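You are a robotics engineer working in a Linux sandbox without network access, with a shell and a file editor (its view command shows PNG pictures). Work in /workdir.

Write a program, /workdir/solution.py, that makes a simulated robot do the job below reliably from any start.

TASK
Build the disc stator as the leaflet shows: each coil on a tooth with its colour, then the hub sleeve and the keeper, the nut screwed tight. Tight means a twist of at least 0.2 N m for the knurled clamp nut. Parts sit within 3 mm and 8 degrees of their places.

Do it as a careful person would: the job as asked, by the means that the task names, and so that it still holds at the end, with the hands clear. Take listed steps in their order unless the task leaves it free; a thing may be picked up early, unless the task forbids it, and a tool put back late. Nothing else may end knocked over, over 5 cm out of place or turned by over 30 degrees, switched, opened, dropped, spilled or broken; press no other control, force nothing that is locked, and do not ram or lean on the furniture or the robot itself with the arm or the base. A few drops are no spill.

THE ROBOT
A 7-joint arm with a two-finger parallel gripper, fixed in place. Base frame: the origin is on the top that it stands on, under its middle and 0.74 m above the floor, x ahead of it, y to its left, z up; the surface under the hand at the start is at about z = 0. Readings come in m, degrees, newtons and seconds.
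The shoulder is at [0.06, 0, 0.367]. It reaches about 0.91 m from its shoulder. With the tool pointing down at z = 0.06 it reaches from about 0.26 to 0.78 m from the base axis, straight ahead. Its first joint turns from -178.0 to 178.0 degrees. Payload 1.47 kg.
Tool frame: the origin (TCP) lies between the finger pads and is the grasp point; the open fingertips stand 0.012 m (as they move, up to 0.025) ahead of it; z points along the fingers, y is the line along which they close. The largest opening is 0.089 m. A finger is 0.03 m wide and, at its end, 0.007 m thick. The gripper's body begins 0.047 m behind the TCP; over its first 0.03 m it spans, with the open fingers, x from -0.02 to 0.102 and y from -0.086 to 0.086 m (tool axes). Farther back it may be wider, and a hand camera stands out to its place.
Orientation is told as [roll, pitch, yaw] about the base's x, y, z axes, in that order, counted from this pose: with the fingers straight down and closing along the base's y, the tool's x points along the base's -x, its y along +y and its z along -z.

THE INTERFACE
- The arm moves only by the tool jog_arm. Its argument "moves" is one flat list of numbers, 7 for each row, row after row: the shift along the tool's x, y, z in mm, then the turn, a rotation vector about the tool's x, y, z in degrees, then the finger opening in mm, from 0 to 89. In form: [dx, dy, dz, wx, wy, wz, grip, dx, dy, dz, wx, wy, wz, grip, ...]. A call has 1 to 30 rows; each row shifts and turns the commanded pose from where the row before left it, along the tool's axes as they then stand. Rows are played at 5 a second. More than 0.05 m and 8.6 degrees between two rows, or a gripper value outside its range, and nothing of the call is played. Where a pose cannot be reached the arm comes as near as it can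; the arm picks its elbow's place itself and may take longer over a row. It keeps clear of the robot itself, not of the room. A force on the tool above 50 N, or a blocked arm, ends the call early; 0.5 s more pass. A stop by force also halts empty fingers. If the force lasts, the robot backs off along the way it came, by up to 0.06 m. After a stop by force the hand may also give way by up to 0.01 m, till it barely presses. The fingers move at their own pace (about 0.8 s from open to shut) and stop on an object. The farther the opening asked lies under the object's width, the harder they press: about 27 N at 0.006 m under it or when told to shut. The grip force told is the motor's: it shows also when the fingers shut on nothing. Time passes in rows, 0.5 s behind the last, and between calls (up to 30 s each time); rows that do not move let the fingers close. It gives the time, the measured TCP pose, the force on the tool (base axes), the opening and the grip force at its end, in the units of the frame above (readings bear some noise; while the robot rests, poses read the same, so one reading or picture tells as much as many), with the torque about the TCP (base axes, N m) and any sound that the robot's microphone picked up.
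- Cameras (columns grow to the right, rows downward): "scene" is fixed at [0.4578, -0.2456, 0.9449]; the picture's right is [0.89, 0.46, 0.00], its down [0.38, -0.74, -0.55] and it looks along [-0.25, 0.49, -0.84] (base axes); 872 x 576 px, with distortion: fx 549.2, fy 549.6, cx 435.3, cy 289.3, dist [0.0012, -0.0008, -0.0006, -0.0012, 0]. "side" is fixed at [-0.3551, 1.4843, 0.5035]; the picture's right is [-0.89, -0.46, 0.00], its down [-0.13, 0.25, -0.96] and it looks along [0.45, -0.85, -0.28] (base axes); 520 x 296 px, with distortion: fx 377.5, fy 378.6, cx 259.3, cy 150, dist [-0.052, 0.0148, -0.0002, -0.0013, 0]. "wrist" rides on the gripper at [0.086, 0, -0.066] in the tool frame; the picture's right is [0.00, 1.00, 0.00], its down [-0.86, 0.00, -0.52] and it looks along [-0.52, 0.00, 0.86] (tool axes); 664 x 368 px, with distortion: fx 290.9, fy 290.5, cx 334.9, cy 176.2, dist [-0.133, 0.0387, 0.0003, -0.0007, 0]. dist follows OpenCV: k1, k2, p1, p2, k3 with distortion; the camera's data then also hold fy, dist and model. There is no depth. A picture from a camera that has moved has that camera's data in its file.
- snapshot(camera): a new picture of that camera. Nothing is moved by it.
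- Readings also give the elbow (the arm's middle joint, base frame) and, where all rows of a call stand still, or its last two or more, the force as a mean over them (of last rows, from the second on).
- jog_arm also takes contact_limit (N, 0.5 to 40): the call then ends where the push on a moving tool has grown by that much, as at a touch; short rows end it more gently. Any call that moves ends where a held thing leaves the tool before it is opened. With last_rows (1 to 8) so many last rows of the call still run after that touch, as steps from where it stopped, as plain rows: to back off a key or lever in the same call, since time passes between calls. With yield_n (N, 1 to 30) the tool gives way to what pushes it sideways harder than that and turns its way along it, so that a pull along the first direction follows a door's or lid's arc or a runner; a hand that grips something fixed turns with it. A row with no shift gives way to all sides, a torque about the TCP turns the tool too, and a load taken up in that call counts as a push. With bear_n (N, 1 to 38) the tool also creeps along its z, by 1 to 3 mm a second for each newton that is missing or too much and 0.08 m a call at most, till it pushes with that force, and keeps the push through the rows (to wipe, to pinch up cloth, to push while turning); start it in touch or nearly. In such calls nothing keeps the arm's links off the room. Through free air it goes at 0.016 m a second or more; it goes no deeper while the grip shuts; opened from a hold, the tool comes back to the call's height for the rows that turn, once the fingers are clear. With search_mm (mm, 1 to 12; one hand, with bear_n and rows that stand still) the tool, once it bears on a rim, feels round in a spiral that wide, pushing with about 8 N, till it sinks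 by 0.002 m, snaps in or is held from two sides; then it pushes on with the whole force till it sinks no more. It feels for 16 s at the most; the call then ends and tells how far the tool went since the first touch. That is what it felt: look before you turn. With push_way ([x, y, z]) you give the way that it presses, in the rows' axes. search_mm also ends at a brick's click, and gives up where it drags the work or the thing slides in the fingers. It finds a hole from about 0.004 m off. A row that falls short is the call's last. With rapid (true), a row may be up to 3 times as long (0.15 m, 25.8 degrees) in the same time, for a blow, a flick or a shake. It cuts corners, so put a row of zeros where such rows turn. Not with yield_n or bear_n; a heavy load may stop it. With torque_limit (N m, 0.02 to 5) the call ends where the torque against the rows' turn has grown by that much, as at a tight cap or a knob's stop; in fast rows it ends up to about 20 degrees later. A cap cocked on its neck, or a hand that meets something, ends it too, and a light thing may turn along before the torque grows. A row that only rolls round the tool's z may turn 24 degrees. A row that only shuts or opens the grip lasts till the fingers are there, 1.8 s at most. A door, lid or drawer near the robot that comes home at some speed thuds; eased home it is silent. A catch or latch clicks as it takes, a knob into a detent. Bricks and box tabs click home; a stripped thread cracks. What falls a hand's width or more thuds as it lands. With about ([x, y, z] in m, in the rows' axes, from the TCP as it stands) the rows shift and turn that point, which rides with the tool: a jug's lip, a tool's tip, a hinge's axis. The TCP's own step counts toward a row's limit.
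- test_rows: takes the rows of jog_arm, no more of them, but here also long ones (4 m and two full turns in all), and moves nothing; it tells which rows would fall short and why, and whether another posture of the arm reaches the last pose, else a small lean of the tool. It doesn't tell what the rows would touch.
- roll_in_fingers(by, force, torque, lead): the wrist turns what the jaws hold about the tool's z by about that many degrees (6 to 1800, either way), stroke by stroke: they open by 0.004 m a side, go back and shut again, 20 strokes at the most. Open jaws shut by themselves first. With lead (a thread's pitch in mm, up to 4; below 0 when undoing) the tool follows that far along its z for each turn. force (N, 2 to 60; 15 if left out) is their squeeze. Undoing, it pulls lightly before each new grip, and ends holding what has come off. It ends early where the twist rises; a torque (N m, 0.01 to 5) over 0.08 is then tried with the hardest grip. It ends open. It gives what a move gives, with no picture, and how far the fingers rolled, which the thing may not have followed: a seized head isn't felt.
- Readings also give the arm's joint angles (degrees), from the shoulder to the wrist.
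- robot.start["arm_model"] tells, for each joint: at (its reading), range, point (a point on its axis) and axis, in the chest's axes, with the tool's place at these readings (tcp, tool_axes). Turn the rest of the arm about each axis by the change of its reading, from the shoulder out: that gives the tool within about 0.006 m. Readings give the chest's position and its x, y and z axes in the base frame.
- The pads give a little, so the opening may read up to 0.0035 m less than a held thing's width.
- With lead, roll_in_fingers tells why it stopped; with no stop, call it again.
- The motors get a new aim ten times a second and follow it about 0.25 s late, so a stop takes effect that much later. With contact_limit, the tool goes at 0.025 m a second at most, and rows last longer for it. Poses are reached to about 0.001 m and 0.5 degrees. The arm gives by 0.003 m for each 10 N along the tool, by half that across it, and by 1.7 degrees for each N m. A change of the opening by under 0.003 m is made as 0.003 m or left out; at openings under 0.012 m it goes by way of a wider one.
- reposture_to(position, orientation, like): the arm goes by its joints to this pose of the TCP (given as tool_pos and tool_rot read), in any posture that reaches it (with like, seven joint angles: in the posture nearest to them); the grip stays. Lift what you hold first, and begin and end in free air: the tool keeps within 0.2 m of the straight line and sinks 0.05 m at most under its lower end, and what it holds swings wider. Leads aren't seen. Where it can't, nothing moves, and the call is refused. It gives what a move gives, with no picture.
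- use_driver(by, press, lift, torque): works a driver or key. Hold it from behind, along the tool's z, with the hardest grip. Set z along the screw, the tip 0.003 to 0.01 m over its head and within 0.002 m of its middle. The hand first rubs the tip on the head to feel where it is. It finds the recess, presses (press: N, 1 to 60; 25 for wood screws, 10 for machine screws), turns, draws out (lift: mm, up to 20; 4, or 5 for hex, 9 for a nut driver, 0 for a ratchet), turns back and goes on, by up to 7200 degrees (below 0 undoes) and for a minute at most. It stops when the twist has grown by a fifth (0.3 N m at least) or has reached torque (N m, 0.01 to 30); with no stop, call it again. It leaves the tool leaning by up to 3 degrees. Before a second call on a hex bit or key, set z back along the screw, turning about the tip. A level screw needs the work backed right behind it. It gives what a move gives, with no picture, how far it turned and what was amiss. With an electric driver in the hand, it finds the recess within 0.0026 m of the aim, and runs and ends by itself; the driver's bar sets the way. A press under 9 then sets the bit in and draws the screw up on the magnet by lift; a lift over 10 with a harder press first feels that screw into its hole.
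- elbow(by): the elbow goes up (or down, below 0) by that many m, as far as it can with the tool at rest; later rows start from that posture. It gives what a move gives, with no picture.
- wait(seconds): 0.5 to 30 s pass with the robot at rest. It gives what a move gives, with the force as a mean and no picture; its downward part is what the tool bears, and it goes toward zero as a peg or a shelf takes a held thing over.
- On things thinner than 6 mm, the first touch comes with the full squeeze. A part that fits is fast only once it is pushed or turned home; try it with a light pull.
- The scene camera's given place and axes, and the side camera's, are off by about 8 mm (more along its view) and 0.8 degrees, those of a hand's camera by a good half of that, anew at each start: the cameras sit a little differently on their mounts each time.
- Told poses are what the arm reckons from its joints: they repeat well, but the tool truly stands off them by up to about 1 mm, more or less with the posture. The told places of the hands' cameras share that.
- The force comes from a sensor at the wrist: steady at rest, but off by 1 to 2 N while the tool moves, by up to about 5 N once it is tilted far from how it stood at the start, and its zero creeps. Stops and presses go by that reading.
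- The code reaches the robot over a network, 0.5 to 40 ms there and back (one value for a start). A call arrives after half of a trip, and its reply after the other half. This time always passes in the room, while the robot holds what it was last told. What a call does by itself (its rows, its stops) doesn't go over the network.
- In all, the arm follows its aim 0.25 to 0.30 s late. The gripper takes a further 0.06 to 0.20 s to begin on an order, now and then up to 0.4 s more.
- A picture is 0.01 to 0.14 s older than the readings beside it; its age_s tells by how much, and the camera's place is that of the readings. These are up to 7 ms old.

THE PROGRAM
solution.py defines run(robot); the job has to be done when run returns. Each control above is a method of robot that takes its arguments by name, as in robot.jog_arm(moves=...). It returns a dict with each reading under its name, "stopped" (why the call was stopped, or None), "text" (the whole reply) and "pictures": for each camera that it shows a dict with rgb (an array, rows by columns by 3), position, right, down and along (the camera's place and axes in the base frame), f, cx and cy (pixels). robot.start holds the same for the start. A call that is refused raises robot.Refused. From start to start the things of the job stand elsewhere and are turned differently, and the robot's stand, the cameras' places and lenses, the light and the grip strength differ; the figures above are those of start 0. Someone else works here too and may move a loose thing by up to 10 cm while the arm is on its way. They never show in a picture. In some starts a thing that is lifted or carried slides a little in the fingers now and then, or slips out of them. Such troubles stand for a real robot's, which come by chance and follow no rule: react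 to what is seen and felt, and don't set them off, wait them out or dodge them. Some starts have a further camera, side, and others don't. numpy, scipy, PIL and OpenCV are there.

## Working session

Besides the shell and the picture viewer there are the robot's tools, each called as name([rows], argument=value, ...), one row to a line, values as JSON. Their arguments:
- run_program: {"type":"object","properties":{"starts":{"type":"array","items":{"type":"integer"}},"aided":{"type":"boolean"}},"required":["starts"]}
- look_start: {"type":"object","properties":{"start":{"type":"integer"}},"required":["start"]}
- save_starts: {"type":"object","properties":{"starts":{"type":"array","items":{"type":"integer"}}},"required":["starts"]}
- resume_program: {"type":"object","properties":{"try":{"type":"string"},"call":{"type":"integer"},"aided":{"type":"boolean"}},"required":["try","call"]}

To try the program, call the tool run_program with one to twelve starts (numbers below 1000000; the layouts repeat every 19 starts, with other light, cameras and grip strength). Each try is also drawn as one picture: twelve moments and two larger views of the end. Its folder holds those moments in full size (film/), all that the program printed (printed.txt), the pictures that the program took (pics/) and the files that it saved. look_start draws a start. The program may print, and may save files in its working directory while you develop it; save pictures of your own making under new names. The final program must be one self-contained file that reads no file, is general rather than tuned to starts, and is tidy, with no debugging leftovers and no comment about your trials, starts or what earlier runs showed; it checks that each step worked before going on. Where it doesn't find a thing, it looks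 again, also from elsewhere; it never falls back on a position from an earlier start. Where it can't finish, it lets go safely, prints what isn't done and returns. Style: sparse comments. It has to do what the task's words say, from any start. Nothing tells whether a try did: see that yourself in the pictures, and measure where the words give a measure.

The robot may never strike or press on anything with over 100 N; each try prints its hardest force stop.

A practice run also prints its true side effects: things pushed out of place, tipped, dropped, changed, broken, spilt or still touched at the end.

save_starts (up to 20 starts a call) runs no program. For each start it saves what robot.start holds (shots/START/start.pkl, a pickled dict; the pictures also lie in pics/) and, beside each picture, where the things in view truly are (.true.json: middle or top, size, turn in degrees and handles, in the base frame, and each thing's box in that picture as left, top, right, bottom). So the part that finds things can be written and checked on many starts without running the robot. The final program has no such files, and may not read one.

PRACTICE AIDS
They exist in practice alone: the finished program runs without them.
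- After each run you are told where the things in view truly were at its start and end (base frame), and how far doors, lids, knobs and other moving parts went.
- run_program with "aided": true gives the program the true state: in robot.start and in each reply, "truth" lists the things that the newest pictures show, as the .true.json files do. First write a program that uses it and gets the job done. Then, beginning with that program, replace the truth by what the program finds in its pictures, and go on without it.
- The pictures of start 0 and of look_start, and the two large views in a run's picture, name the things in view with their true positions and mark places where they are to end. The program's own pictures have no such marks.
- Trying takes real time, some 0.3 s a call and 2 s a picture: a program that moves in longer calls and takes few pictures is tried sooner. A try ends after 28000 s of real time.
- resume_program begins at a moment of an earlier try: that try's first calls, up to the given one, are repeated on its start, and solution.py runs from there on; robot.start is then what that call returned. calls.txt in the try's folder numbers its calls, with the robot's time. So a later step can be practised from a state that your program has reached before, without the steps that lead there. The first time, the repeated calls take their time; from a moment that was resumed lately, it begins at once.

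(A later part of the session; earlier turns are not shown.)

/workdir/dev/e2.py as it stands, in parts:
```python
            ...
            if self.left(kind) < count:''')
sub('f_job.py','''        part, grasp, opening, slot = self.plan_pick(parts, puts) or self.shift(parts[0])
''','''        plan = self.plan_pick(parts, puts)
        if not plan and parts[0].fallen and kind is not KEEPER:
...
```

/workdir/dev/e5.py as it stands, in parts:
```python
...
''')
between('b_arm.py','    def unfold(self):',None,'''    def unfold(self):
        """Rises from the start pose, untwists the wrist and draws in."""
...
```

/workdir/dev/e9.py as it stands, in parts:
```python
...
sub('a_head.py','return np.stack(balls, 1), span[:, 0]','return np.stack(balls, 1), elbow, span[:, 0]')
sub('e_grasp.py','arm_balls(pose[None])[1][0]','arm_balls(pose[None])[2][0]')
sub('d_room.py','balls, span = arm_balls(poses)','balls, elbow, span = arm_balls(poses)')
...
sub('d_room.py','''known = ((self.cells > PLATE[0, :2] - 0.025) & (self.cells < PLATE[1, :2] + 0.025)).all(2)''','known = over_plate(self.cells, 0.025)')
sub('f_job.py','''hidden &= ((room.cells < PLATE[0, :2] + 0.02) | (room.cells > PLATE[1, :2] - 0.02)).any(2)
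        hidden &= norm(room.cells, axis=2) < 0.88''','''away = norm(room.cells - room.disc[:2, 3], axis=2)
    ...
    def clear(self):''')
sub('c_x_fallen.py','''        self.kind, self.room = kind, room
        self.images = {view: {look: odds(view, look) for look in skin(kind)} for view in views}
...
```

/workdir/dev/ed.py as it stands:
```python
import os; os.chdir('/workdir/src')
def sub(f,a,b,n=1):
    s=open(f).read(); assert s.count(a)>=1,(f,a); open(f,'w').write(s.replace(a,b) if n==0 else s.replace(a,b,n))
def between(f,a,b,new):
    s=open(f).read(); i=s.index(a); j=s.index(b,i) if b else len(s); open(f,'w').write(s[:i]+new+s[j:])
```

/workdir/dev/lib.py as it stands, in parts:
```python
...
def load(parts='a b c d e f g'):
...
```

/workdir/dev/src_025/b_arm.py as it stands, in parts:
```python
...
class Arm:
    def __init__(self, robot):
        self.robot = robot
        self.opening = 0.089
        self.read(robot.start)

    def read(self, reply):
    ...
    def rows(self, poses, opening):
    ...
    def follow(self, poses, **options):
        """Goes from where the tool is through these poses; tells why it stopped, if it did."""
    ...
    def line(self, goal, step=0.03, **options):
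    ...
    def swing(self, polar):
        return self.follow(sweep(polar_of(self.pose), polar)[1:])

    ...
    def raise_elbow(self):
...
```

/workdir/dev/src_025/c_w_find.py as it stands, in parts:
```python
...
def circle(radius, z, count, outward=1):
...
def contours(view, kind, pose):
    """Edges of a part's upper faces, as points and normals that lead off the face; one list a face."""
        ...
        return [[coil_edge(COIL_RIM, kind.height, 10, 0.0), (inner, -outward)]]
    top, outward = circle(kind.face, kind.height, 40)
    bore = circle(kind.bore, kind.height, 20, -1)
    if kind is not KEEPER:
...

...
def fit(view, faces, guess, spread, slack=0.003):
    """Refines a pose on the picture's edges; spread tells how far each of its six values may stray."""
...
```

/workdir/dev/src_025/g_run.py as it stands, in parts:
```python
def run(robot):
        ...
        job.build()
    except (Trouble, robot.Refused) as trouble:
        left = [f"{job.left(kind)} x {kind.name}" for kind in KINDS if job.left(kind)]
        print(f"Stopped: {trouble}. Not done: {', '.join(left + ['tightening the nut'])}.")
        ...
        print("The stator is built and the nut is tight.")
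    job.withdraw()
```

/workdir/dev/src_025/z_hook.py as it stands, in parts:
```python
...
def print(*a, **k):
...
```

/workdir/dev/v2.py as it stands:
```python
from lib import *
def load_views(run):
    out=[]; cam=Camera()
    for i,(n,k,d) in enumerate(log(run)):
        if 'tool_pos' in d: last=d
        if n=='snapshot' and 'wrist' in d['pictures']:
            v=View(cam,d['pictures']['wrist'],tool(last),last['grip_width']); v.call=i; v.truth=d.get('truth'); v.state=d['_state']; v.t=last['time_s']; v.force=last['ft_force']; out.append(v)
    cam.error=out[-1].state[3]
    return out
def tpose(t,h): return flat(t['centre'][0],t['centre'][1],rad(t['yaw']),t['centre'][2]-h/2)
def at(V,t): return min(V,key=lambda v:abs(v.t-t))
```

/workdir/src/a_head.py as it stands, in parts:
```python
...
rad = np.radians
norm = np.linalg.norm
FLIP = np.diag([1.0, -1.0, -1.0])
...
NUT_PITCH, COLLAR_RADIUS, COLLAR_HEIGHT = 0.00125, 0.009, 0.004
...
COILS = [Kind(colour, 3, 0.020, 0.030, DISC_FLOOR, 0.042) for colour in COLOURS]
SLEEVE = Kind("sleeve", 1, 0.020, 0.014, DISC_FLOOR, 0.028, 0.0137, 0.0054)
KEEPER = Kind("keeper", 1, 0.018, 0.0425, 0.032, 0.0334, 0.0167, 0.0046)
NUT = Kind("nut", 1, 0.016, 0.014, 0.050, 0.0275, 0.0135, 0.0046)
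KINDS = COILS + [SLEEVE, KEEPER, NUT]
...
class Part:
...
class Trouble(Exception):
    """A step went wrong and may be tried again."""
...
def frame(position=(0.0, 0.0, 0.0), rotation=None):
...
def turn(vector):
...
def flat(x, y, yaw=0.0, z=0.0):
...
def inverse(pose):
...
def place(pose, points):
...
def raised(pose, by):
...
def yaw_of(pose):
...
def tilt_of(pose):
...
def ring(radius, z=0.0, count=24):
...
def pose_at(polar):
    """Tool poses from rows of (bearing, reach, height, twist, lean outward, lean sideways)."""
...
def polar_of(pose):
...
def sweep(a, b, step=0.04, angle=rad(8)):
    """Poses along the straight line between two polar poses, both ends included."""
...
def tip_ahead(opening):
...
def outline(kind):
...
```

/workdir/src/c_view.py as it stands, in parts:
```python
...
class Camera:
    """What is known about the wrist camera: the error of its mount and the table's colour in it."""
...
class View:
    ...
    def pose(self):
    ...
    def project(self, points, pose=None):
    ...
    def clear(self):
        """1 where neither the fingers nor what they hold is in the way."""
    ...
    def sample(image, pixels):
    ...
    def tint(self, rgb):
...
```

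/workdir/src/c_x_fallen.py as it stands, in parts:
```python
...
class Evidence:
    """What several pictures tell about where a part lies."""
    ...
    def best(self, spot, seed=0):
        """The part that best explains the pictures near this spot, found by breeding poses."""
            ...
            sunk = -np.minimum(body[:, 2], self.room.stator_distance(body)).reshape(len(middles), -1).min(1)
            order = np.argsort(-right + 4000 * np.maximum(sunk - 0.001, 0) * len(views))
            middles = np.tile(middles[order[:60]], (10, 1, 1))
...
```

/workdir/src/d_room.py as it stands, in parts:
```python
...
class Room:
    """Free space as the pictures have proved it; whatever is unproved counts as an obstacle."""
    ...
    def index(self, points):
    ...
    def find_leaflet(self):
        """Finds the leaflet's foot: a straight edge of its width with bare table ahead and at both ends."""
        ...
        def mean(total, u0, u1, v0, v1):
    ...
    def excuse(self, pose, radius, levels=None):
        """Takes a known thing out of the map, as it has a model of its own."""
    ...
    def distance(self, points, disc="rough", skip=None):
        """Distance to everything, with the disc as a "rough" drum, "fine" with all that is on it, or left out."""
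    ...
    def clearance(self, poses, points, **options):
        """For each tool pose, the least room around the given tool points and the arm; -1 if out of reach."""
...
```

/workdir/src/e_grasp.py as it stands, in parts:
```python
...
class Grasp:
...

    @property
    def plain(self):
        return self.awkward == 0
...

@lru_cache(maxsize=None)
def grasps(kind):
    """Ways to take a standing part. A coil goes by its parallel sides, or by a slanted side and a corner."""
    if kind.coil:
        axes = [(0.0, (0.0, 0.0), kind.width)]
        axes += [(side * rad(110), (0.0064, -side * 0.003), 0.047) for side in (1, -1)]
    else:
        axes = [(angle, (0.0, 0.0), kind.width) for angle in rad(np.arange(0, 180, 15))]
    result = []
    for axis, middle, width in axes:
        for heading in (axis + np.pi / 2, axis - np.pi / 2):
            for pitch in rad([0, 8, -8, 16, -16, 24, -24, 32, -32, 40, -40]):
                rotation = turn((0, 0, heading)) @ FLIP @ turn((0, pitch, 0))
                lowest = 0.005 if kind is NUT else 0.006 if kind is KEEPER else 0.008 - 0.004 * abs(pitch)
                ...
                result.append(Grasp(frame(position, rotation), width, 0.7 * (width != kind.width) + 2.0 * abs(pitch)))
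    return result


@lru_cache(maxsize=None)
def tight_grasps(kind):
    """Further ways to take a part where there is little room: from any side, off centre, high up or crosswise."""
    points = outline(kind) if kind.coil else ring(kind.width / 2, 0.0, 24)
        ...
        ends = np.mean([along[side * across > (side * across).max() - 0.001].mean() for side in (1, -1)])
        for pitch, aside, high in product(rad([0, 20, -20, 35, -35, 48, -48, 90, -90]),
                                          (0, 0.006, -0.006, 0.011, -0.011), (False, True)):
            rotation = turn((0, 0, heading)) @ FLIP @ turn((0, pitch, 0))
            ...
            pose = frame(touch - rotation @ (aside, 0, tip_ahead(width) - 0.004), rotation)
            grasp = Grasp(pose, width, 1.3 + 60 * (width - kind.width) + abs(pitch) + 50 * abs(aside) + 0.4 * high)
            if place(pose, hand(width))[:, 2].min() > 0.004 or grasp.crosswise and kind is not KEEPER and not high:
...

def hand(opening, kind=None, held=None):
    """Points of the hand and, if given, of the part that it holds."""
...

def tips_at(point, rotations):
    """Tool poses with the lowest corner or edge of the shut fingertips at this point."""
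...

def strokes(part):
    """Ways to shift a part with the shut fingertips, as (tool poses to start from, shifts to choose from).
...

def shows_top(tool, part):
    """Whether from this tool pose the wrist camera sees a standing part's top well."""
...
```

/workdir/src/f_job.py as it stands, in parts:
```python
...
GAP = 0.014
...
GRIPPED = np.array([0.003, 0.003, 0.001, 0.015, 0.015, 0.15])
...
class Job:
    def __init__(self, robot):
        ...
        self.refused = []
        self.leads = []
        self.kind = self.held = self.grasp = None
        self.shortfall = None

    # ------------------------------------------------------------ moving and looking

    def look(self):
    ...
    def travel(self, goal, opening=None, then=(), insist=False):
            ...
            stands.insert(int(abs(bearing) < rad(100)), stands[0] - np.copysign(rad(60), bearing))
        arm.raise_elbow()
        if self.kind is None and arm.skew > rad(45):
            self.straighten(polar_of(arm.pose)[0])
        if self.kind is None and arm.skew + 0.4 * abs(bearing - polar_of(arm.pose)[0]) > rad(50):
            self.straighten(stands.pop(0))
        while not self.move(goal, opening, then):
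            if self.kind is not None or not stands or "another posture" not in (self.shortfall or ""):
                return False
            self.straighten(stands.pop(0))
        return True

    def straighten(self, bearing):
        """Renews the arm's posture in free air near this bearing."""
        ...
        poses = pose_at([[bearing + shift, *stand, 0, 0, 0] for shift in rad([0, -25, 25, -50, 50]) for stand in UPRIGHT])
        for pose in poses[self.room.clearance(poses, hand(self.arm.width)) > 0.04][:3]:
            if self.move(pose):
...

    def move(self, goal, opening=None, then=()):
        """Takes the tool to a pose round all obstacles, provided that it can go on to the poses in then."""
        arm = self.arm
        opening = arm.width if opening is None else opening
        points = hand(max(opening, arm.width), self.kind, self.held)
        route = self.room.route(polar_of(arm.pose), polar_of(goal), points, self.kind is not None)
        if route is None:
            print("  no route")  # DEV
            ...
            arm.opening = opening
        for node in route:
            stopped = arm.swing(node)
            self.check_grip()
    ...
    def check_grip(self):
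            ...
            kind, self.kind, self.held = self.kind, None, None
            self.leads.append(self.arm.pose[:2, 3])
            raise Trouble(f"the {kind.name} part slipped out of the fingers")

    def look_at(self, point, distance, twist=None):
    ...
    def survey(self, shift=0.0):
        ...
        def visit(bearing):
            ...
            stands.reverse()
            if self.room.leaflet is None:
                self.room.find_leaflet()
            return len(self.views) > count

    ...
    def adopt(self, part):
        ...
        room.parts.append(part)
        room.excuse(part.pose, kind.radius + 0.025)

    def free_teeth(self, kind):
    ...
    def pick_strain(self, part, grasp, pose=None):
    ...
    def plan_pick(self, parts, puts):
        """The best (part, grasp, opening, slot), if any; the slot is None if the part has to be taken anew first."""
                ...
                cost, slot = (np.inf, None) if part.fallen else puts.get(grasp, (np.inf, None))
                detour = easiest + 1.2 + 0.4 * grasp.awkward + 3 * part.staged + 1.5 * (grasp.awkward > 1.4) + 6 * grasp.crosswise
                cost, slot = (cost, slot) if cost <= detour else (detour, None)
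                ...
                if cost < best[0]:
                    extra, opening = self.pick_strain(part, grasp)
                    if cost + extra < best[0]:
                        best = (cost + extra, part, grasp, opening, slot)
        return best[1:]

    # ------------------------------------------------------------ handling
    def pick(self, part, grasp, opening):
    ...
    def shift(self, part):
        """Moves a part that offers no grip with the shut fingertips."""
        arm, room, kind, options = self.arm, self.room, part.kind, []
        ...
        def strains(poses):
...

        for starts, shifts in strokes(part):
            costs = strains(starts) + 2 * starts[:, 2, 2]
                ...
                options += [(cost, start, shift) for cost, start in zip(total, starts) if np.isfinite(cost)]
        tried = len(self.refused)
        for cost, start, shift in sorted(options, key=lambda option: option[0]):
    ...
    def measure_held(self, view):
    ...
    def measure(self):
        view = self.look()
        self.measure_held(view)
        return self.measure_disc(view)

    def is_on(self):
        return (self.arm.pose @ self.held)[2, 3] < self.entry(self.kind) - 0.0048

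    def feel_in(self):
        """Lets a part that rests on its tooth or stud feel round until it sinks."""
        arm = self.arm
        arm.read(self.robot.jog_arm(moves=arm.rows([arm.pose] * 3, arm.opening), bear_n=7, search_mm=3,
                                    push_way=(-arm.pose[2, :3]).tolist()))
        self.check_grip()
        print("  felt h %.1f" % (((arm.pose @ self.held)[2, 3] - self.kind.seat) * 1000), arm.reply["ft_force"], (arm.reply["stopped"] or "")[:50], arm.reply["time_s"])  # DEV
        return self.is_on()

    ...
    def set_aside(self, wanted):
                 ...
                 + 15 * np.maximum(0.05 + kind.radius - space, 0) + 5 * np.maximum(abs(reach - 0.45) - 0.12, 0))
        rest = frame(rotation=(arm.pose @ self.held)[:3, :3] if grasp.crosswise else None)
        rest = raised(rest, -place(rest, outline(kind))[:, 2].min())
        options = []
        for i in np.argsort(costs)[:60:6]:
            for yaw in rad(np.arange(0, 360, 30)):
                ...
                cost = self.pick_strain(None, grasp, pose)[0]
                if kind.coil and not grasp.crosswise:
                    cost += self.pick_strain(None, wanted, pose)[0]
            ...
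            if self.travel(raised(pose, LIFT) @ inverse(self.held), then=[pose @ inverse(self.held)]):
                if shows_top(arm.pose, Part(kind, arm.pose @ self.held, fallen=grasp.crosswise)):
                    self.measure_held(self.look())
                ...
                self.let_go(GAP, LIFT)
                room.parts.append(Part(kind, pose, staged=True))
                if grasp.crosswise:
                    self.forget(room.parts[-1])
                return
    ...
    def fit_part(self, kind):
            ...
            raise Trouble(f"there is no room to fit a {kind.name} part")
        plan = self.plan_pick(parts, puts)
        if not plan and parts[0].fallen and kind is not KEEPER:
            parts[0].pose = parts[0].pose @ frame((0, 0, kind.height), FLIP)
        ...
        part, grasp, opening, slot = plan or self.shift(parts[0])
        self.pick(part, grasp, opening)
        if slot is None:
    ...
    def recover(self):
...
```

```bash
cd /workdir/dev; cat > e10.py <<'E'
from ed import *
between('e_grasp.py','''    @property
    def crosswise(self):''','''@lru_cache(maxsize=None)
def grasps''','\n')
sub('e_grasp.py','''    """Further ways to take a part where there is little room: from any side, off centre, high up or crosswise."""''',
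'''    """Further ways to take a part that is hemmed in or has fallen: from any side, off centre, high up or crosswise."""
    pitches = np.outer([20, 35, 48, 90] + [130, 137, 144] * (kind is NUT), (1, -1))''')
sub('e_grasp.py','''product(rad([0, 20, -20, 35, -35, 48, -48, 90, -90]),
                                          (0, 0.006, -0.006, 0.011, -0.011), (False, True)):''','''product(rad([0, *pitches.flat]), (0, 0.006, -0.006, 0.011, -0.011), (False, True)):''')
between('e_grasp.py','''            grasp = Grasp(pose, width, 1.3''','''    return result


def hand(''','''            if place(pose, hand(width))[:, 2].min() > 0.004 or abs(pitch) > rad(80) and kind is not KEEPER and not high:
                result.append(Grasp(pose, width, 1.3 + 60 * (width - kind.width) + abs(pitch) + 50 * abs(aside) + 0.4 * high))
''')
sub('e_grasp.py','''def hand(opening''','''@lru_cache(maxsize=None)
def resting(kind, grasp):
    """The most upright pose in which a grasp can let a part go on the table; from 50 degrees it tips onto its foot."""
    for tilt in rad([0, 35, -35, 42, -42, 49, -49, 90, -90, 180]):
        rest = frame(rotation=turn(tilt * grasp.pose[:3, 1]))
        tool = rest @ grasp.pose
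        foot, tips = place(rest, outline(kind))[:, 2].min(), place(tool, hand(grasp.width))[:, 2].min() - 0.0025
        if tool[2, 2] < -0.55 and tips > foot - 0.005:
            return raised(rest, -min(foot, tips))
    return None


def hand(opening''')
between('e_grasp.py','def strokes(part):','def shows_top','''def hooks(part):
    """Tool poses in which a corner of the shut fingertips dips into a part's hole."""
    body = place(part.pose, outline(part.kind))
    hole = np.r_[body.mean(0)[:2], body[:, 2].max() - 0.007]
    corners = np.array([(x, y, tip_ahead(0.0)) for x in (-0.015, 0.015) for y in (-0.008, 0.008)])
    poses = []
    for heading, lean, roll in product(rad(np.arange(0, 360, 15)), rad([22, 30, 38, 48]), rad(np.arange(0, 360, 15))):
        if abs(np.sin(2 * roll)) > 0.1:
            rotation = turn((0, 0, heading)) @ turn((0, lean, 0)) @ turn((0, 0, roll)) @ FLIP
            poses.append(frame(hole - min(corners @ rotation.T, key=lambda corner: corner[2]), rotation))
    return np.array(poses)


''')
between('e_grasp.py','def tips_at(','def hooks','')
between('f_job.py','''        for starts, shifts in strokes(part):''','''        tried = len(self.refused)''','''        starts = hooks(part)
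        costs = strains(starts) + 2 * starts[:, 2, 2]
        starts, costs = starts[np.argsort(costs)[:30]], np.sort(costs)[:30]
        for shift in ring(0.08):
            way = np.vstack([body + share * shift for share in (0.25, 0.5, 0.75, 1.0)])
            blocked = room.distance(way, "fine", part).min() < 0.002 or not room.table[room.index(way)].any()
            after = flat(*(part.pose[:3, 3] + shift)[:2], yaw_of(part.pose))
            grip = 20 if blocked else min(self.pick_strain(part, grasp, after)[0] for grasp in grasps(kind)[::3])
            total = costs + min(grip, 10 + 10 * blocked) + strains(frame(shift) @ starts)
            options += [(cost, start, shift) for cost, start in zip(total, starts) if np.isfinite(cost)]
''')
sub('f_job.py','"""Moves a part that offers no grip with the shut fingertips."""','"""Draws a part that offers no grip into the open, with the shut fingertips in its hole."""')
sub('f_job.py',''' + 1.5 * (grasp.awkward > 1.4) + 6 * grasp.crosswise''',''' + 1.5 * (grasp.awkward > 1.4)''')
sub('f_job.py','''                    extra, opening = self.pick_strain(part, grasp)
''','''                    extra, opening = self.pick_strain(part, grasp)
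                    if extra < np.inf:
                        rest = resting(part.kind, grasp)
                        extra += np.inf if rest is None or rest[2, 2] < -0.5 else 7 * (1 - rest[2, 2])
''')
between('f_job.py','''        plan = self.plan_pick(parts, puts)
        if not plan and''','''        self.pick(part, grasp, opening)''','''        part, grasp, opening, slot = self.plan_pick(parts, puts) or self.shift(parts[0])
''')
sub('f_job.py','''        rest = frame(rotation=(arm.pose @ self.held)[:3, :3] if grasp.crosswise else None)
        rest = raised(rest, -place(rest, outline(kind))[:, 2].min())
        options = []
''','''        rest, options = resting(kind, grasp), []
        upright = rest[2, 2] > 0.99
''')
sub('f_job.py','if kind.coil and not grasp.crosswise:','if kind.coil and upright:')
sub('f_job.py','fallen=grasp.crosswise)','fallen=not upright)')
sub('f_job.py','''                room.parts.append(Part(kind, pose, staged=True))
                if grasp.crosswise:
''','''                room.parts.append(Part(kind, pose, staged=True, fallen=not upright))
                if tilt_of(pose) > 0.1:
''')
sub('f_job.py','''        room.excuse(part.pose, kind.radius + 0.025)
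''','''        room.excuse(part.pose, kind.radius + 0.02, levels=2)
''')
# an upside-down nut shows in the hand
sub('c_w_find.py','''    top, outward = circle(kind.face, kind.height, 40)
''','''    if kind is NUT and pose[2, 2] < 0:
        return [[circle(kind.face, COLLAR_HEIGHT, 40)], [circle(COLLAR_RADIUS, 0.0, 20), circle(kind.bore, 0.0, 20, -1)]]
    top, outward = circle(kind.face, kind.height, 40)
''')
# travel
between('f_job.py','''        arm.raise_elbow()
        if self.kind is None and arm.skew > rad(45):''','''        while not self.move(goal, opening, then):''','''        arm.raise_elbow()
        if self.kind is None:
            here = polar_of(arm.pose)[0]
            if arm.skew > rad(45 if abs(bearing - here) < rad(90) else 25):
                self.straighten(here)
            if abs(bearing - here) > rad(150):
                self.straighten((here + bearing) / 2)
            if arm.skew + 0.4 * abs(bearing - polar_of(arm.pose)[0]) > rad(50):
                self.straighten(stands.pop(0))
''')
between('f_job.py','''        for pose in poses[self.room.clearance(poses, hand(self.arm.width)) > 0.04][:3]:''','''    def move(self''','''        poses = poses[self.room.clearance(poses, hand(self.arm.width)) > 0.04][:3]
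        if any(map(self.move, poses)) or len(poses) and self.move(self.came_from) and any(map(self.move, poses)):
            self.arm.straighten()

''')
sub('f_job.py','''        self.shortfall = None

''','''        self.shortfall = None
        self.came_from = self.arm.pose

''')
between('f_job.py','''        for node in route:
            stopped = arm.swing(node)''','''        return True

    def check_grip''','''        self.came_from = arm.pose
        for node in route:
            before = polar_of(arm.pose)
            stopped = arm.swing(node)
            self.check_grip()
            if stopped or norm(arm.pose[:3, 3] - pose_at(node)[0, :3, 3]) > 0.01:
                arm.wary |= any(word in (stopped or "") for word in ("force", "blocked"))
                arm.swing(before)
                self.refused.append(goal)
                raise Trouble(f"the arm stopped on its way ({stopped})")
''')
sub('b_arm.py','''        self.opening = 0.089
''','''        self.opening = 0.089
        self.wary = False
''')
sub('b_arm.py','''        return self.follow(sweep(polar_of(self.pose), polar)[1:])''','''        """Goes to a polar pose; once it has met something unforeseen, it does so slowly and stops at a touch."""
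        return self.follow(sweep(polar_of(self.pose), polar)[1:], **({"contact_limit": 12} if self.wary else {}))''')
sub('f_job.py','''            if self.room.leaflet is None:
                self.room.find_leaflet()
            return len''','''            if len(self.views) > count or self.room.leaflet is None:
                self.room.find_leaflet()
            return len''')
sub('f_job.py','''        arm = self.arm
        if self.kind is not None:
            arm.line(raised(arm.pose, -(arm''','''        arm = self.arm
        with suppress(Exception):
            self.recover()
        if self.kind is not None:
            arm.line(raised(arm.pose, -(arm''')
sub('g_run.py','except (Trouble, robot.Refused) as trouble:\n','except Exception as trouble:\n        import traceback; print(">" * (not isinstance(trouble, Trouble)) + traceback.format_exc()[-600:])  # DEV\n')
sub('g_run.py','''    job.withdraw()''','''    with suppress(robot.Refused):
        job.withdraw()''')
E
PYTHONPATH=. python3 e10.py; cat /tmp/mk_*; ls /tmp/cases | wc -l; cat > x17.py <<'E'
from lib import *
import time
for kind in (COILS[0],SLEEVE,NUT):
    t=time.time(); G=tight_grasps(kind); print(kind.name,len(G),'%.1f s'%(time.time()-t))
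    for g in G[:len(G)//24]:
        p=np.degrees(np.arctan2(g.pose[0,2],-g.pose[2,2])); 
        if abs(p)>80 and not kind.coil or kind.coil and abs(p)>80 and g.awkward<3.2:
            r=resting(kind,g)
            low=None
            if abs(p)>100:
                low=place(frame((0,0,kind.height),FLIP)@g.pose,hand(g.width+GAP))[:,2].min()
            if low is None or low>0.002: print('  pitch %.0f awk %.2f'%(p,g.awkward), None if r is None else 'tilt %.0f drop %.4f'%(np.degrees(np.arccos(r[2,2])),place(r,outline(kind))[:,2].min()), low and round(low,4))
E
python3 x17.py
```

```text
19
red 1032 0.4 s
sleeve 1032 0.4 s
  pitch 90 awk 2.87 tilt 35 drop 0.0000 None
  pitch 90 awk 3.17 tilt 35 drop 0.0050 None
  pitch 90 awk 3.17 tilt 35 drop 0.0000 None
  pitch 90 awk 3.42 tilt 49 drop 0.0048 None
  pitch 90 awk 3.42 tilt 35 drop 0.0000 None
  pitch -90 awk 2.87 tilt 49 drop 0.0000 None
  pitch -90 awk 3.17 tilt 42 drop 0.0036 None
  pitch -90 awk 3.17 tilt 49 drop 0.0015 None
  pitch -90 awk 3.42 tilt 42 drop 0.0000 None
  pitch -90 awk 3.42 tilt 49 drop 0.0048 None
nut 1248 0.6 s
  pitch 90 awk 2.87 tilt 35 drop 0.0033 None
  pitch 90 awk 3.17 tilt 49 drop 0.0041 None
  pitch 90 awk 3.17 tilt 35 drop 0.0000 None
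  pitch 90 awk 3.42 tilt 90 drop 0.0000 None
  pitch 90 awk 3.42 tilt 35 drop 0.0000 None
  pitch -90 awk 2.87 tilt 49 drop 0.0002 None
  pitch -90 awk 3.17 tilt 49 drop 0.0000 None
  pitch -90 awk 3.17 tilt 49 drop 0.0041 None
  pitch -90 awk 3.42 tilt 42 drop 0.0028 None
  pitch -90 awk 3.42 tilt 90 drop 0.0000 None
  pitch -130 awk 4.12 tilt 180 drop 0.0000 0.0041
  pitch 137 awk 4.24 tilt 180 drop 0.0000 0.0041
  pitch -137 awk 4.24 tilt 180 drop 0.0000 0.0041
  pitch 144 awk 4.36 tilt 180 drop 0.0000 0.0043
  pitch -144 awk 4.36 tilt 180 drop 0.0000 0.0043
```

```bash
cd /workdir/dev; cat > x18.py <<'E'
from lib import *
kind=NUT; width=0.0275; rows=[]
for pitch in range(120,156,5):
  for sg in (1,-1):
    for aside in (0.004,0.006,0.008,0.011):
      for sa in (1,-1):
        for z in (0.007,0.006):
            rot=FLIP@turn((0,rad(sg*pitch),0)); pose=frame(np.array([0,0,z])-rot@(sa*aside,0,tip_ahead(width)-0.004),rot)
            pk=frame((0,0,kind.height),FLIP)@pose
            low=place(pk,hand(width))[:,2].min()
            if low<0.001 or pk[2,2]>-0.55: continue
            for tilt in (90,-90,100,-100):
                rest=frame(rotation=turn(rad(tilt)*pose[:3,1])); t=rest@pose
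                foot,tips=place(rest,outline(kind))[:,2].min(),place(t,hand(width))[:,2].min()-0.0015
                if t[2,2]<-0.55: rows.append((round(foot-tips,4),sg*pitch,sa*aside,z,tilt,round(low,4),round(np.degrees(np.arccos(-t[2,2])))))
for r in sorted(rows)[:16]: print(r)
E
python3 x18.py; cat /tmp/mk_*
```

```text
(np.float64(-0.0002), -125, -0.008, 0.006, 100, np.float64(0.002), 25)
(np.float64(0.0011), -125, -0.011, 0.006, 100, np.float64(0.0044), 25)
(np.float64(0.0013), -125, -0.011, 0.007, 100, np.float64(0.0034), 25)
(np.float64(0.0014), -130, -0.008, 0.006, 100, np.float64(0.0021), 30)
(np.float64(0.0016), -130, -0.008, 0.007, 100, np.float64(0.0011), 30)
(np.float64(0.0029), -135, -0.008, 0.006, 100, np.float64(0.0022), 35)
(np.float64(0.0029), -130, -0.011, 0.006, 100, np.float64(0.0044), 30)
(np.float64(0.003), -140, -0.006, 0.006, 100, np.float64(0.0011), 40)
(np.float64(0.003), 140, 0.006, 0.006, -100, np.float64(0.0011), 40)
(np.float64(0.0031), -135, -0.008, 0.007, 100, np.float64(0.0012), 35)
(np.float64(0.0031), -130, -0.011, 0.007, 100, np.float64(0.0034), 30)
(np.float64(0.0036), 150, 0.004, 0.006, -100, np.float64(0.001), 50)
(np.float64(0.004), -125, -0.008, 0.006, 90, np.float64(0.002), 35)
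(np.float64(0.0042), 145, 0.006, 0.006, -100, np.float64(0.0016), 45)
(np.float64(0.0043), -140, -0.008, 0.006, 100, np.float64(0.0024), 40)
(np.float64(0.0043), 140, 0.008, 0.006, -100, np.float64(0.0024), 40)
```

```bash
cd /workdir/dev; cat > e11.py <<'E'
from ed import *
sub('e_grasp.py','[130, 137, 144] * (kind is NUT)','[125, 130] * (kind is NUT)')
sub('e_grasp.py','90, -90, 180]):\n        rest','90, -90, 100, -100, 180]):\n        rest')
E
PYTHONPATH=. python3 e11.py; python3 x17.py | tail -4; cat > x19.py <<'E'
from v2 import *
for run in ('025_start1013','025_start147','025_start165','025_start156','023_start154','021_start114'):
    for v in load_views(run):
        if v.state[0]=='nut' and v.state[1] is not None:
            guess=v.tool@v.state[1]; tt=[t['tilt'] for t in v.truth or [] if 'nut' in t['name']]
            over=guess@frame((0,0,NUT.height),FLIP)
            a=fit(v,contours(v,NUT,guess),guess,GRIPPED); b=fit(v,contours(v,NUT,over),over,GRIPPED)
            print(run[9:],v.t,tt,'%.2f %.2f'%(a.quality,b.quality),end=' | ')
E
python3 x19.py; cat /tmp/mk_*
```

```text
  pitch -90 awk 3.42 tilt 42 drop 0.0028 None
  pitch -90 awk 3.42 tilt 90 drop 0.0000 None
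  pitch -125 awk 4.03 tilt 100 drop 0.0023 0.0041
  pitch -130 awk 4.12 tilt 100 drop 0.0041 0.0041
1013 459.3 [178] 0.33 0.41 | 1013 471.9 [180] 0.48 0.54 | 1013 477.9 [179] 0.47 0.53 | 1013 484.2 [179] 0.47 0.54 | 1013 490.4 [179] 0.45 0.53 | 1013 497.0 [179] 0.42 0.56 | 1013 503.2 [179] 0.48 0.53 | 1013 509.4 [179] 0.45 0.54 | 1013 512.2 [179] 0.42 0.45 | 1013 525.4 [180] 0.48 0.53 | 1013 531.5 [180] 0.40 0.44 | 1013 537.7 [180] 0.48 0.41 | 1013 544.0 [180] 0.42 0.42 | 1013 550.4 [179] 0.48 0.44 | 1013 556.6 [179] 0.50 0.42 | 1013 562.6 [180] 0.48 0.33 | 1013 565.6 [179] 0.48 0.38 | 1013 578.2 [179] 0.43 0.46 | 1013 584.2 [179] 0.37 0.55 | 1013 590.5 [179] 0.46 0.51 | 1013 596.9 [179] 0.37 0.47 | 1013 603.0 [179] 0.43 0.53 | 1013 609.2 [179] 0.40 0.15 | 1013 615.2 [179] 0.34 0.45 | 1013 618.1 [179] 0.46 0.54 | 1013 631.1 [180] 0.47 0.45 | 1013 637.4 [180] 0.48 0.51 | 1013 643.7 [180] 0.41 0.54 | 1013 651.7 [180] 0.43 0.42 | 1013 657.9 [179] 0.43 0.47 | 1013 664.2 [179] 0.47 0.53 | 1013 670.2 [180] 0.43 0.38 | 1013 673.8 [180] 0.40 0.42 | 1013 688.2 [180] 0.41 0.49 | 1013 694.3 [179] 0.43 0.49 | 1013 700.6 [180] 0.45 0.53 | 1013 706.6 [180] 0.47 0.47 | 1013 712.9 [179] 0.30 0.47 | 1013 719.0 [179] 0.42 0.45 | 1013 725.0 [180] 0.40 0.47 | 1013 728.9 [179] 0.43 0.47 | 1013 742.0 [180] 0.43 0.47 | 1013 748.1 [179] 0.47 0.47 | 1013 754.1 [179] 0.45 0.49 | 1013 760.5 [179] 0.38 0.49 | 1013 766.7 [179] 0.47 0.54 | 1013 773.1 [179] 0.40 0.53 | 1013 779.5 [179] 0.42 0.46 | 1013 783.4 [179] 0.38 0.38 | 1013 798.3 [180] 0.47 0.50 | 1013 804.8 [180] 0.40 0.35 | 1013 811.1 [179] 0.42 0.40 | 1013 817.4 [179] 0.43 0.44 | 1013 823.5 [179] 0.42 0.35 | 1013 829.8 [178] 0.43 0.12 | 1013 836.0 [178] 0.47 0.17 | 1013 840.0 [178] 0.38 0.41 | 1013 852.7 [180] 0.48 0.14 | 1013 860.0 [180] 0.50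 0.31 | 1013 866.3 [180] 0.52 0.40 | 1013 872.7 [180] 0.48 0.38 | 1013 878.9 [180] 0.57 0.36 | 1013 885.1 [180] 0.55 0.40 | 1013 891.4 [179] 0.52 0.39 | 147 421.8 [0] 0.73 0.23 | 147 438.4 [0] 0.92 0.30 | 165 526.4 [0] 0.80 0.31 | 156 400.7 [0] 0.93 0.31 | 154 388.3 [0] 0.95 0.30 | 114 370.3 [0] 0.95 0.34 | trouble Trouble('the nut part does not go on')
025_start1013 4
```

```bash
cd /workdir/dev; cat > e12.py <<'E'
from ed import *
sub('f_job.py','''        view = self.look()
        self.measure_held(view)
        return self.measure_disc(view)
''','''        view = self.look()
        if self.kind is NUT and NUT in self.dropped:
            self.check_way_up(view)
        self.measure_held(view)
        return self.measure_disc(view)

    def check_way_up(self, view):
        """A nut that has been dropped may be upside down, which its collar gives away."""
        over = self.held @ frame((0, 0, NUT.height), FLIP)
        right, wrong = (fit(view, contours(view, NUT, pose), pose, GRIPPED).quality for pose in view.tool @ [self.held, over])
        print("  way up %.2f %.2f" % (right, wrong))  # DEV
        if right < 0.6 and wrong > max(0.4, right - 0.05):
            self.held, self.grasp = over, Grasp(inverse(over), NUT.width, 0.0)
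            raise Trouble("the nut is upside down")
''')
sub('f_job.py','''        self.leads = []
''','''        self.leads = []
        self.dropped = set()
''')
sub('f_job.py','''            self.leads.append(self.arm.pose[:2, 3])
''','''            self.leads.append(self.arm.pose[:2, 3])
            self.dropped.add(kind)
''')
E
PYTHONPATH=. python3 e12.py; sleep 400; cat /tmp/mk_*; ls /tmp/cases | wc -l
```

```text
trouble Trouble('the arm stopped on its way (stopped in row 3: the force on the tool pas
025_start1008 13
trouble Trouble('there is no room to take the nut part')
025_start1010 24
trouble Trouble('there is no room to take the nut part')
025_start1012 37
trouble Trouble('the nut part does not go on')
025_start1013 4
81
```

```bash
cd /workdir/dev; cat > cases.py <<'E'
from lib import *
def case(f):
    run,i,kn,vs,cam,r,tr,tool=pickle.load(open(f,'rb')); K={k.name:k for k in KINDS}
    c=Camera(); c.__dict__.update(cam); V=[]
    for d in vs:
        v=View.__new__(View); v.__dict__.update(d); v.rgb=v.rgb.astype(np.float32); v.camera=c; V.append(v)
    room=Room(); room.__dict__.update(r); room.parts=[Part(K[k],p,fallen=fa) for k,p,fa in r['parts']]; room.fitted=[(K[k],s) for k,s in r['fitted']]
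    return K[kn],V,room,tr,tool
E
cat > x20.py <<'E'
from cases import *
import time
for f in sorted(glob.glob('/tmp/cases/*')):
    kind,V,room,tr,tool=case(f); t=tr[0]
    d=min(norm(v.pose[:3,3]-t['centre']) for v in V)
    seen=sum(v.sample(v.clear(),v.project(np.array([t['centre']])))[0]>0.5 for v in V)
    print(f[20:-4],kind.name,len(V),'d %.2f seen %d'%(d,seen),t['centre'],t['tilt'],end=' | ' if seen==0 else '\n')
E
python3 x20.py | cut -c1-250
```

```text
1007_0256 sleeve 3 d 0.66 seen 0 [0.157, -0.238, 0.014] 86 | 1007_0266 sleeve 3 d 0.55 seen 0 [0.157, -0.238, 0.014] 86 | 1007_0289 sleeve 3 d 0.64 seen 1 [0.157, -0.238, 0.014] 86
1008_0286 sleeve 3 d 0.21 seen 1 [0.469, 0.316, 0.014] 90
1008_0295 sleeve 3 d 0.22 seen 0 [0.469, 0.316, 0.014] 90 | 1008_0305 sleeve 3 d 0.19 seen 2 [0.469, 0.316, 0.014] 90
1008_0315 sleeve 3 d 0.18 seen 2 [0.469, 0.316, 0.014] 90
1008_0541 sleeve 11 d 0.40 seen 6 [0.469, 0.316, 0.014] 90
1008_0553 sleeve 3 d 0.30 seen 2 [0.469, 0.316, 0.014] 90
1008_0563 sleeve 3 d 0.29 seen 1 [0.469, 0.316, 0.014] 90
1008_0573 sleeve 3 d 0.37 seen 1 [0.469, 0.316, 0.014] 90
1008_0582 sleeve 3 d 0.35 seen 1 [0.469, 0.316, 0.014] 90
1008_0599 sleeve 3 d 0.56 seen 0 [0.469, 0.316, 0.014] 90 | 1008_0611 sleeve 3 d 0.62 seen 0 [0.469, 0.316, 0.014] 90 | 1008_0626 sleeve 3 d 0.52 seen 0 [0.469, 0.316, 0.014] 90 | 1008_0635 sleeve 3 d 0.58 seen 0 [0.469, 0.316, 0.014] 90 | 1010_0259 
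1010_0270 sleeve 3 d 0.13 seen 3 [0.591, -0.144, 0.045] 10
1010_0308 sleeve 3 d 0.20 seen 3 [0.535, -0.142, 0.022] 180
1010_0319 sleeve 3 d 0.17 seen 3 [0.535, -0.142, 0.022] 180
1010_0388 keeper 3 d 0.19 seen 3 [0.491, -0.148, 0.058] 21
1010_0397 keeper 3 d 0.13 seen 3 [0.491, -0.148, 0.058] 21
1010_0454 nut 3 d 0.17 seen 3 [0.547, -0.168, 0.05] 91
1010_0466 nut 3 d 0.25 seen 2 [0.547, -0.168, 0.05] 91
1010_0483 nut 3 d 0.19 seen 2 [0.547, -0.168, 0.05] 91
1010_0494 nut 3 d 0.21 seen 1 [0.547, -0.168, 0.05] 91
1010_0505 nut 3 d 0.21 seen 1 [0.547, -0.168, 0.05] 91
1010_0515 nut 3 d 0.21 seen 0 [0.547, -0.168, 0.05] 91 | 1010_0525 nut 3 d 0.21 seen 1 [0.547, -0.168, 0.05] 91
1010_0535 nut 3 d 0.21 seen 0 [0.547, -0.168, 0.05] 91 | 1010_0545 nut 3 d 0.21 seen 1 [0.547, -0.168, 0.05] 91
1010_0555 nut 3 d 0.21 seen 0 [0.547, -0.168, 0.05] 91 | 1010_0565 nut 3 d 0.21 seen 1 [0.547, -0.168, 0.05] 91
1010_0575 nut 3 d 0.21 seen 0 [0.547, -0.168, 0.05] 91 | 1010_0585 nut 3 d 0.21 seen 1 [0.547, -0.168, 0.05] 91
1010_0595 nut 3 d 0.22 seen 0 [0.547, -0.168, 0.05] 91 | 1010_0605 nut 3 d 0.20 seen 1 [0.547, -0.168, 0.05] 91
1010_0616 nut 3 d 0.21 seen 0 [0.547, -0.168, 0.05] 91 | 1010_0626 nut 3 d 0.21 seen 1 [0.547, -0.168, 0.05] 91
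1010_0636 nut 3 d 0.21 seen 0 [0.547, -0.168, 0.05] 91 | 1012_0343 sleeve 3 d 0.18 seen 3 [0.326, 0.022, 0.022] 180
1012_0358 sleeve 3 d 0.15 seen 3 [0.326, 0.022, 0.022] 180
1012_0375 sleeve 3 d 0.19 seen 3 [0.326, 0.022, 0.022] 180
1012_0390 sleeve 3 d 0.15 seen 3 [0.326, 0.022, 0.022] 180
1012_0445 sleeve 3 d 0.15 seen 3 [0.362, 0.009, 0.046] 180
1012_0455 sleeve 3 d 0.11 seen 3 [0.362, 0.009, 0.046] 180
1012_0519 keeper 3 d 0.15 seen 3 [0.312, 0.014, 0.063] 35
1012_0530 keeper 3 d 0.11 seen 3 [0.312, 0.014, 0.063] 35
1012_0568 keeper 3 d 0.18 seen 2 [0.435, 0.0, 0.015] 9
1012_0578 keeper 3 d 0.15 seen 3 [0.435, 0.0, 0.015] 9
1012_0634 nut 3 d 0.18 seen 3 [0.391, -0.042, 0.014] 90
1012_0652 nut 3 d 0.15 seen 3 [0.391, -0.042, 0.014] 90
1012_0674 nut 3 d 0.20 seen 3 [0.434, -0.075, 0.014] 90
1012_0685 nut 3 d 0.15 seen 3 [0.434, -0.075, 0.014] 90
1012_0696 nut 3 d 0.28 seen 2 [0.434, -0.075, 0.014] 90
1012_0707 nut 3 d 0.21 seen 2 [0.434, -0.075, 0.014] 90
1012_0719 nut 3 d 0.15 seen 3 [0.434, -0.075, 0.014] 90
1012_0730 nut 3 d 0.26 seen 2 [0.434, -0.075, 0.014] 90
1012_0742 nut 3 d 0.26 seen 2 [0.434, -0.075, 0.014] 90
1012_0753 nut 3 d 0.15 seen 3 [0.434, -0.075, 0.014] 90
1012_0777 nut 3 d 0.20 seen 3 [0.415, -0.095, 0.014] 90
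1012_0787 nut 3 d 0.25 seen 2 [0.415, -0.095, 0.014] 90
1012_0796 nut 3 d 0.21 seen 2 [0.415, -0.095, 0.014] 90
1012_0806 nut 3 d 0.15 seen 3 [0.415, -0.095, 0.014] 90
1012_0817 nut 3 d 0.28 seen 2 [0.415, -0.095, 0.014] 90
1012_0831 nut 3 d 0.22 seen 2 [0.415, -0.095, 0.014] 90
1012_0846 nut 3 d 0.29 seen 2 [0.415, -0.095, 0.014] 90
1012_0867 nut 3 d 0.33 seen 1 [0.415, -0.095, 0.014] 90
1012_0878 nut 3 d 0.29 seen 2 [0.415, -0.095, 0.014] 90
1012_0902 nut 3 d 0.27 seen 3 [0.415, -0.095, 0.014] 90
1012_0920 nut 3 d 0.15 seen 3 [0.415, -0.095, 0.014] 90
1012_0931 nut 3 d 0.31 seen 2 [0.415, -0.095, 0.014] 90
1012_0940 nut 3 d 0.22 seen 2 [0.415, -0.095, 0.014] 90
1012_0951 nut 3 d 0.19 seen 2 [0.415, -0.095, 0.014] 90
1012_0962 nut 3 d 0.28 seen 2 [0.415, -0.095, 0.014] 90
1012_0980 nut 3 d 0.27 seen 1 [0.415, -0.095, 0.014] 90
1012_0989 nut 3 d 0.29 seen 2 [0.415, -0.095, 0.014] 90
1013_0277 sleeve 3 d 0.16 seen 3 [0.268, -0.433, 0.046] 0
1013_0287 sleeve 3 d 0.11 seen 3 [0.268, -0.433, 0.046] 0
1013_0384 nut 3 d 0.16 seen 3 [0.294, -0.395, 0.044] 180
1013_0393 nut 3 d 0.11 seen 3 [0.294, -0.395, 0.044] 180
```

```bash
cd /workdir/dev; cat > e13.py <<'E'
from ed import *
sub('c_x_fallen.py','order = np.argsort(-right + 4000 * np.maximum(sunk - 0.001, 0) * len(views))','order = np.argsort(-right / (shown + BIAS * len(views)) + 250 * np.maximum(sunk - 0.001, 0))')
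sub('c_x_fallen.py','HUES = ','BIAS = 3\nHUES = ')
E
PYTHONPATH=. python3 e13.py; cat > x21.py <<'E'
from cases import *
import core,time
names='1008_0305 1008_0315 1010_0270 1010_0319 1010_0397 1010_0454 1012_0358 1012_0455 1012_0530 1012_0578 1012_0652 1012_0685 1012_0719 1012_0806 1012_0920 1013_0287 1013_0393'.split()
for n in names:
    kind,V,room,tr,tool=case(f'/tmp/cases/025_start{n}.pkl'); t=tr[0]; E=Evidence(V,kind,room)
    out=f"{n} {kind.name:6s} {t['tilt']:3d}"
    for b in map(float,sys.argv[1:]):
        core.BIAS=b; P=[E.best(np.array(t['centre'])+0.002,s) for s in range(2)]
        out+=' |'+''.join(' %.2f e%.0f t%3.0f;'%(p.score,1000*norm(p.middle-t['centre']),np.degrees(np.arccos(p.pose[2,2]))) for p in P)
    print(out,flush=True)
E
time python3 x21.py 1.5 5 20
```

```text
1008_0305 sleeve  90 | 0.95 e5 t 53; 0.94 e4 t 54; | 0.92 e4 t 60; 0.94 e4 t 56; | 0.76 e3 t 79; 0.76 e3 t 78;
1008_0315 sleeve  90 | 0.87 e5 t 71; 0.87 e6 t 70; | 0.67 e5 t 74; 0.87 e5 t 69; | 0.70 e5 t 73; 0.68 e5 t 74;
1010_0270 sleeve  10 | 0.89 e1 t 10; 0.89 e2 t  9; | 0.90 e1 t 11; 0.90 e2 t 10; | 0.90 e1 t 10; 0.90 e2 t  9;
1010_0319 sleeve 180 | 0.93 e1 t  1; 0.93 e1 t  1; | 0.93 e1 t  1; 0.93 e1 t  1; | 0.93 e1 t  1; 0.93 e1 t  2;
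1010_0397 keeper  21 | 1.00 e20 t110; 1.00 e23 t111; | 0.83 e1 t 19; 0.74 e3 t 18; | 0.83 e1 t 19; 0.83 e1 t 20;
1010_0454 nut     91 | 0.97 e2 t 98; 0.97 e3 t 97; | 0.91 e3 t 83; 0.92 e4 t 84; | 0.79 e4 t111; 0.90 e3 t 81;
1012_0358 sleeve 180 | 0.96 e1 t  2; 0.96 e0 t  1; | 0.96 e1 t  1; 0.96 e1 t  0; | 0.96 e1 t  1; 0.96 e1 t  0;
1012_0455 sleeve 180 | 0.78 e1 t  3; 0.78 e1 t  4; | 0.78 e1 t  2; 0.78 e1 t  2; | 0.78 e1 t  3; 0.78 e1 t  2;
1012_0530 keeper  35 | 1.00 e19 t100; 1.00 e14 t 97; | 1.00 e16 t 96; 1.00 e15 t 99; | 0.83 e1 t 32; 0.82 e1 t 32;
1012_0578 keeper   9 | 1.00 e25 t103; 1.00 e23 t106; | 1.00 e25 t102; 1.00 e25 t102; | 0.75 e1 t  8; 0.75 e1 t  8;
1012_0652 nut     90 | 0.91 e1 t 95; 0.91 e1 t 95; | 0.90 e1 t 95; 0.90 e1 t 95; | 0.90 e1 t 95; 0.90 e1 t 95;
1012_0685 nut     90 | 0.92 e1 t 90; 0.92 e1 t 90; | 0.91 e1 t 91; 0.91 e1 t 92; | 0.91 e1 t 92; 0.91 e1 t 93;
1012_0719 nut     90 | 0.92 e1 t 90; 0.92 e1 t 90; | 0.92 e1 t 91; 0.91 e1 t 93; | 0.91 e1 t 94; 0.90 e1 t 95;
1012_0806 nut     90 | 0.91 e1 t 87; 0.92 e2 t 87; | 0.91 e2 t 89; 0.90 e1 t 90; | 0.90 e1 t 91; 0.90 e1 t 91;
1012_0920 nut     90 | 0.90 e1 t 89; 0.90 e1 t 90; | 0.89 e1 t 91; 0.90 e1 t 91; | 0.88 e1 t 93; 0.89 e1 t 92;
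1013_0287 sleeve   0 | 0.79 e1 t  3; 0.78 e1 t  1; | 0.78 e1 t  1; 0.79 e1 t  4; | 0.79 e1 t  1; 0.78 e1 t  3;
1013_0393 nut    180 | 0.46 e2 t  8; 0.53 e12 t132; | 0.40 e1 t178; 0.46 e1 t  4; | 0.40 e1 t179; 0.46 e2 t  3;
real	2m56.540s
user	3m0.178s
sys	0m3.785s
```

```bash
cd /workdir/dev; sed -i 's/BIAS \* len(views))/1400 * kind.radius * len(views))/; /^BIAS = 3$/d' ../src/c_x_fallen.py; cat > x22.py <<'E'
from cases import *
tiles=[]
for n in '1013_0393 1012_0652 1012_0685 1012_0806 1010_0454'.split():
    kind,V,room,tr,tool=case(f'/tmp/cases/025_start{n}.pkl'); t=tr[0]; E=Evidence(V,kind,room)
    p=E.best(np.array(t['centre'])); print(n,np.round(p.pose[:3,2],2),'%.2f'%p.score)
    col=[]
    for v in V:
        u=v.project(np.array([t['centre']]))[0]; s=50
        im=v.rgb*1.3
        o=E.images[v]['nut']
        def crop(im): return cv2.resize(cv2.getRectSubPix(np.ascontiguousarray(im,dtype=np.float32),(2*s,2*s),tuple(map(float,u))),(200,200),interpolation=cv2.INTER_CUBIC)
        a=crop(im)
        for r,z in ((0.009,0),(0.0135,0.004),(0.0135,0.016)):
            for q in (v.project(place(p.pose,ring(r,z,24)))-u)*2+100: cv2.circle(a,tuple(np.int32(q)),1,(255,0,0) if z==0 else (0,255,255),-1)
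        if n=='1013_0393':
            col.append(np.hstack([a,np.dstack([crop(o*127+128)]*3)]))
            px=v.project(np.array(t['centre'])+ring(0.007,0.008,8)); red,blue=(v.tint(v.sample(v.rgb,px))-np.float32([0.13,0.12])).T; print(np.round(np.degrees(np.arctan2(blue,red))),np.round(np.hypot(red,blue),2))
        else: col.append(a)
    tiles.append(np.vstack(col))
cv2.imwrite('/workdir/v/a.png',np.clip(np.hstack(tiles),0,255).astype(np.uint8)[...,::-1])
E
python3 x22.py
```

```text
1013_0393 [-0.03  0.1   0.99] 0.45
[-71. -71. -71. -72. -72. -72. -71. -72.] [0.61 0.64 0.66 0.68 0.69 0.69 0.68 0.64]
[-66. -68. -68. -66. -66. -67. -67. -67.] [0.49 0.55 0.56 0.49 0.51 0.5  0.51 0.47]
[-66. -67. -67. -66. -66. -65. -65. -64.] [0.46 0.45 0.42 0.45 0.49 0.47 0.45 0.46]
1012_0652 [ 0.89 -0.45 -0.1 ] 0.90
1012_0685 [ 0.89 -0.46 -0.03] 0.91
1012_0806 [ 0.9  -0.44 -0.02] 0.90
1010_0454 [-0.88  0.31 -0.37] 0.79
```

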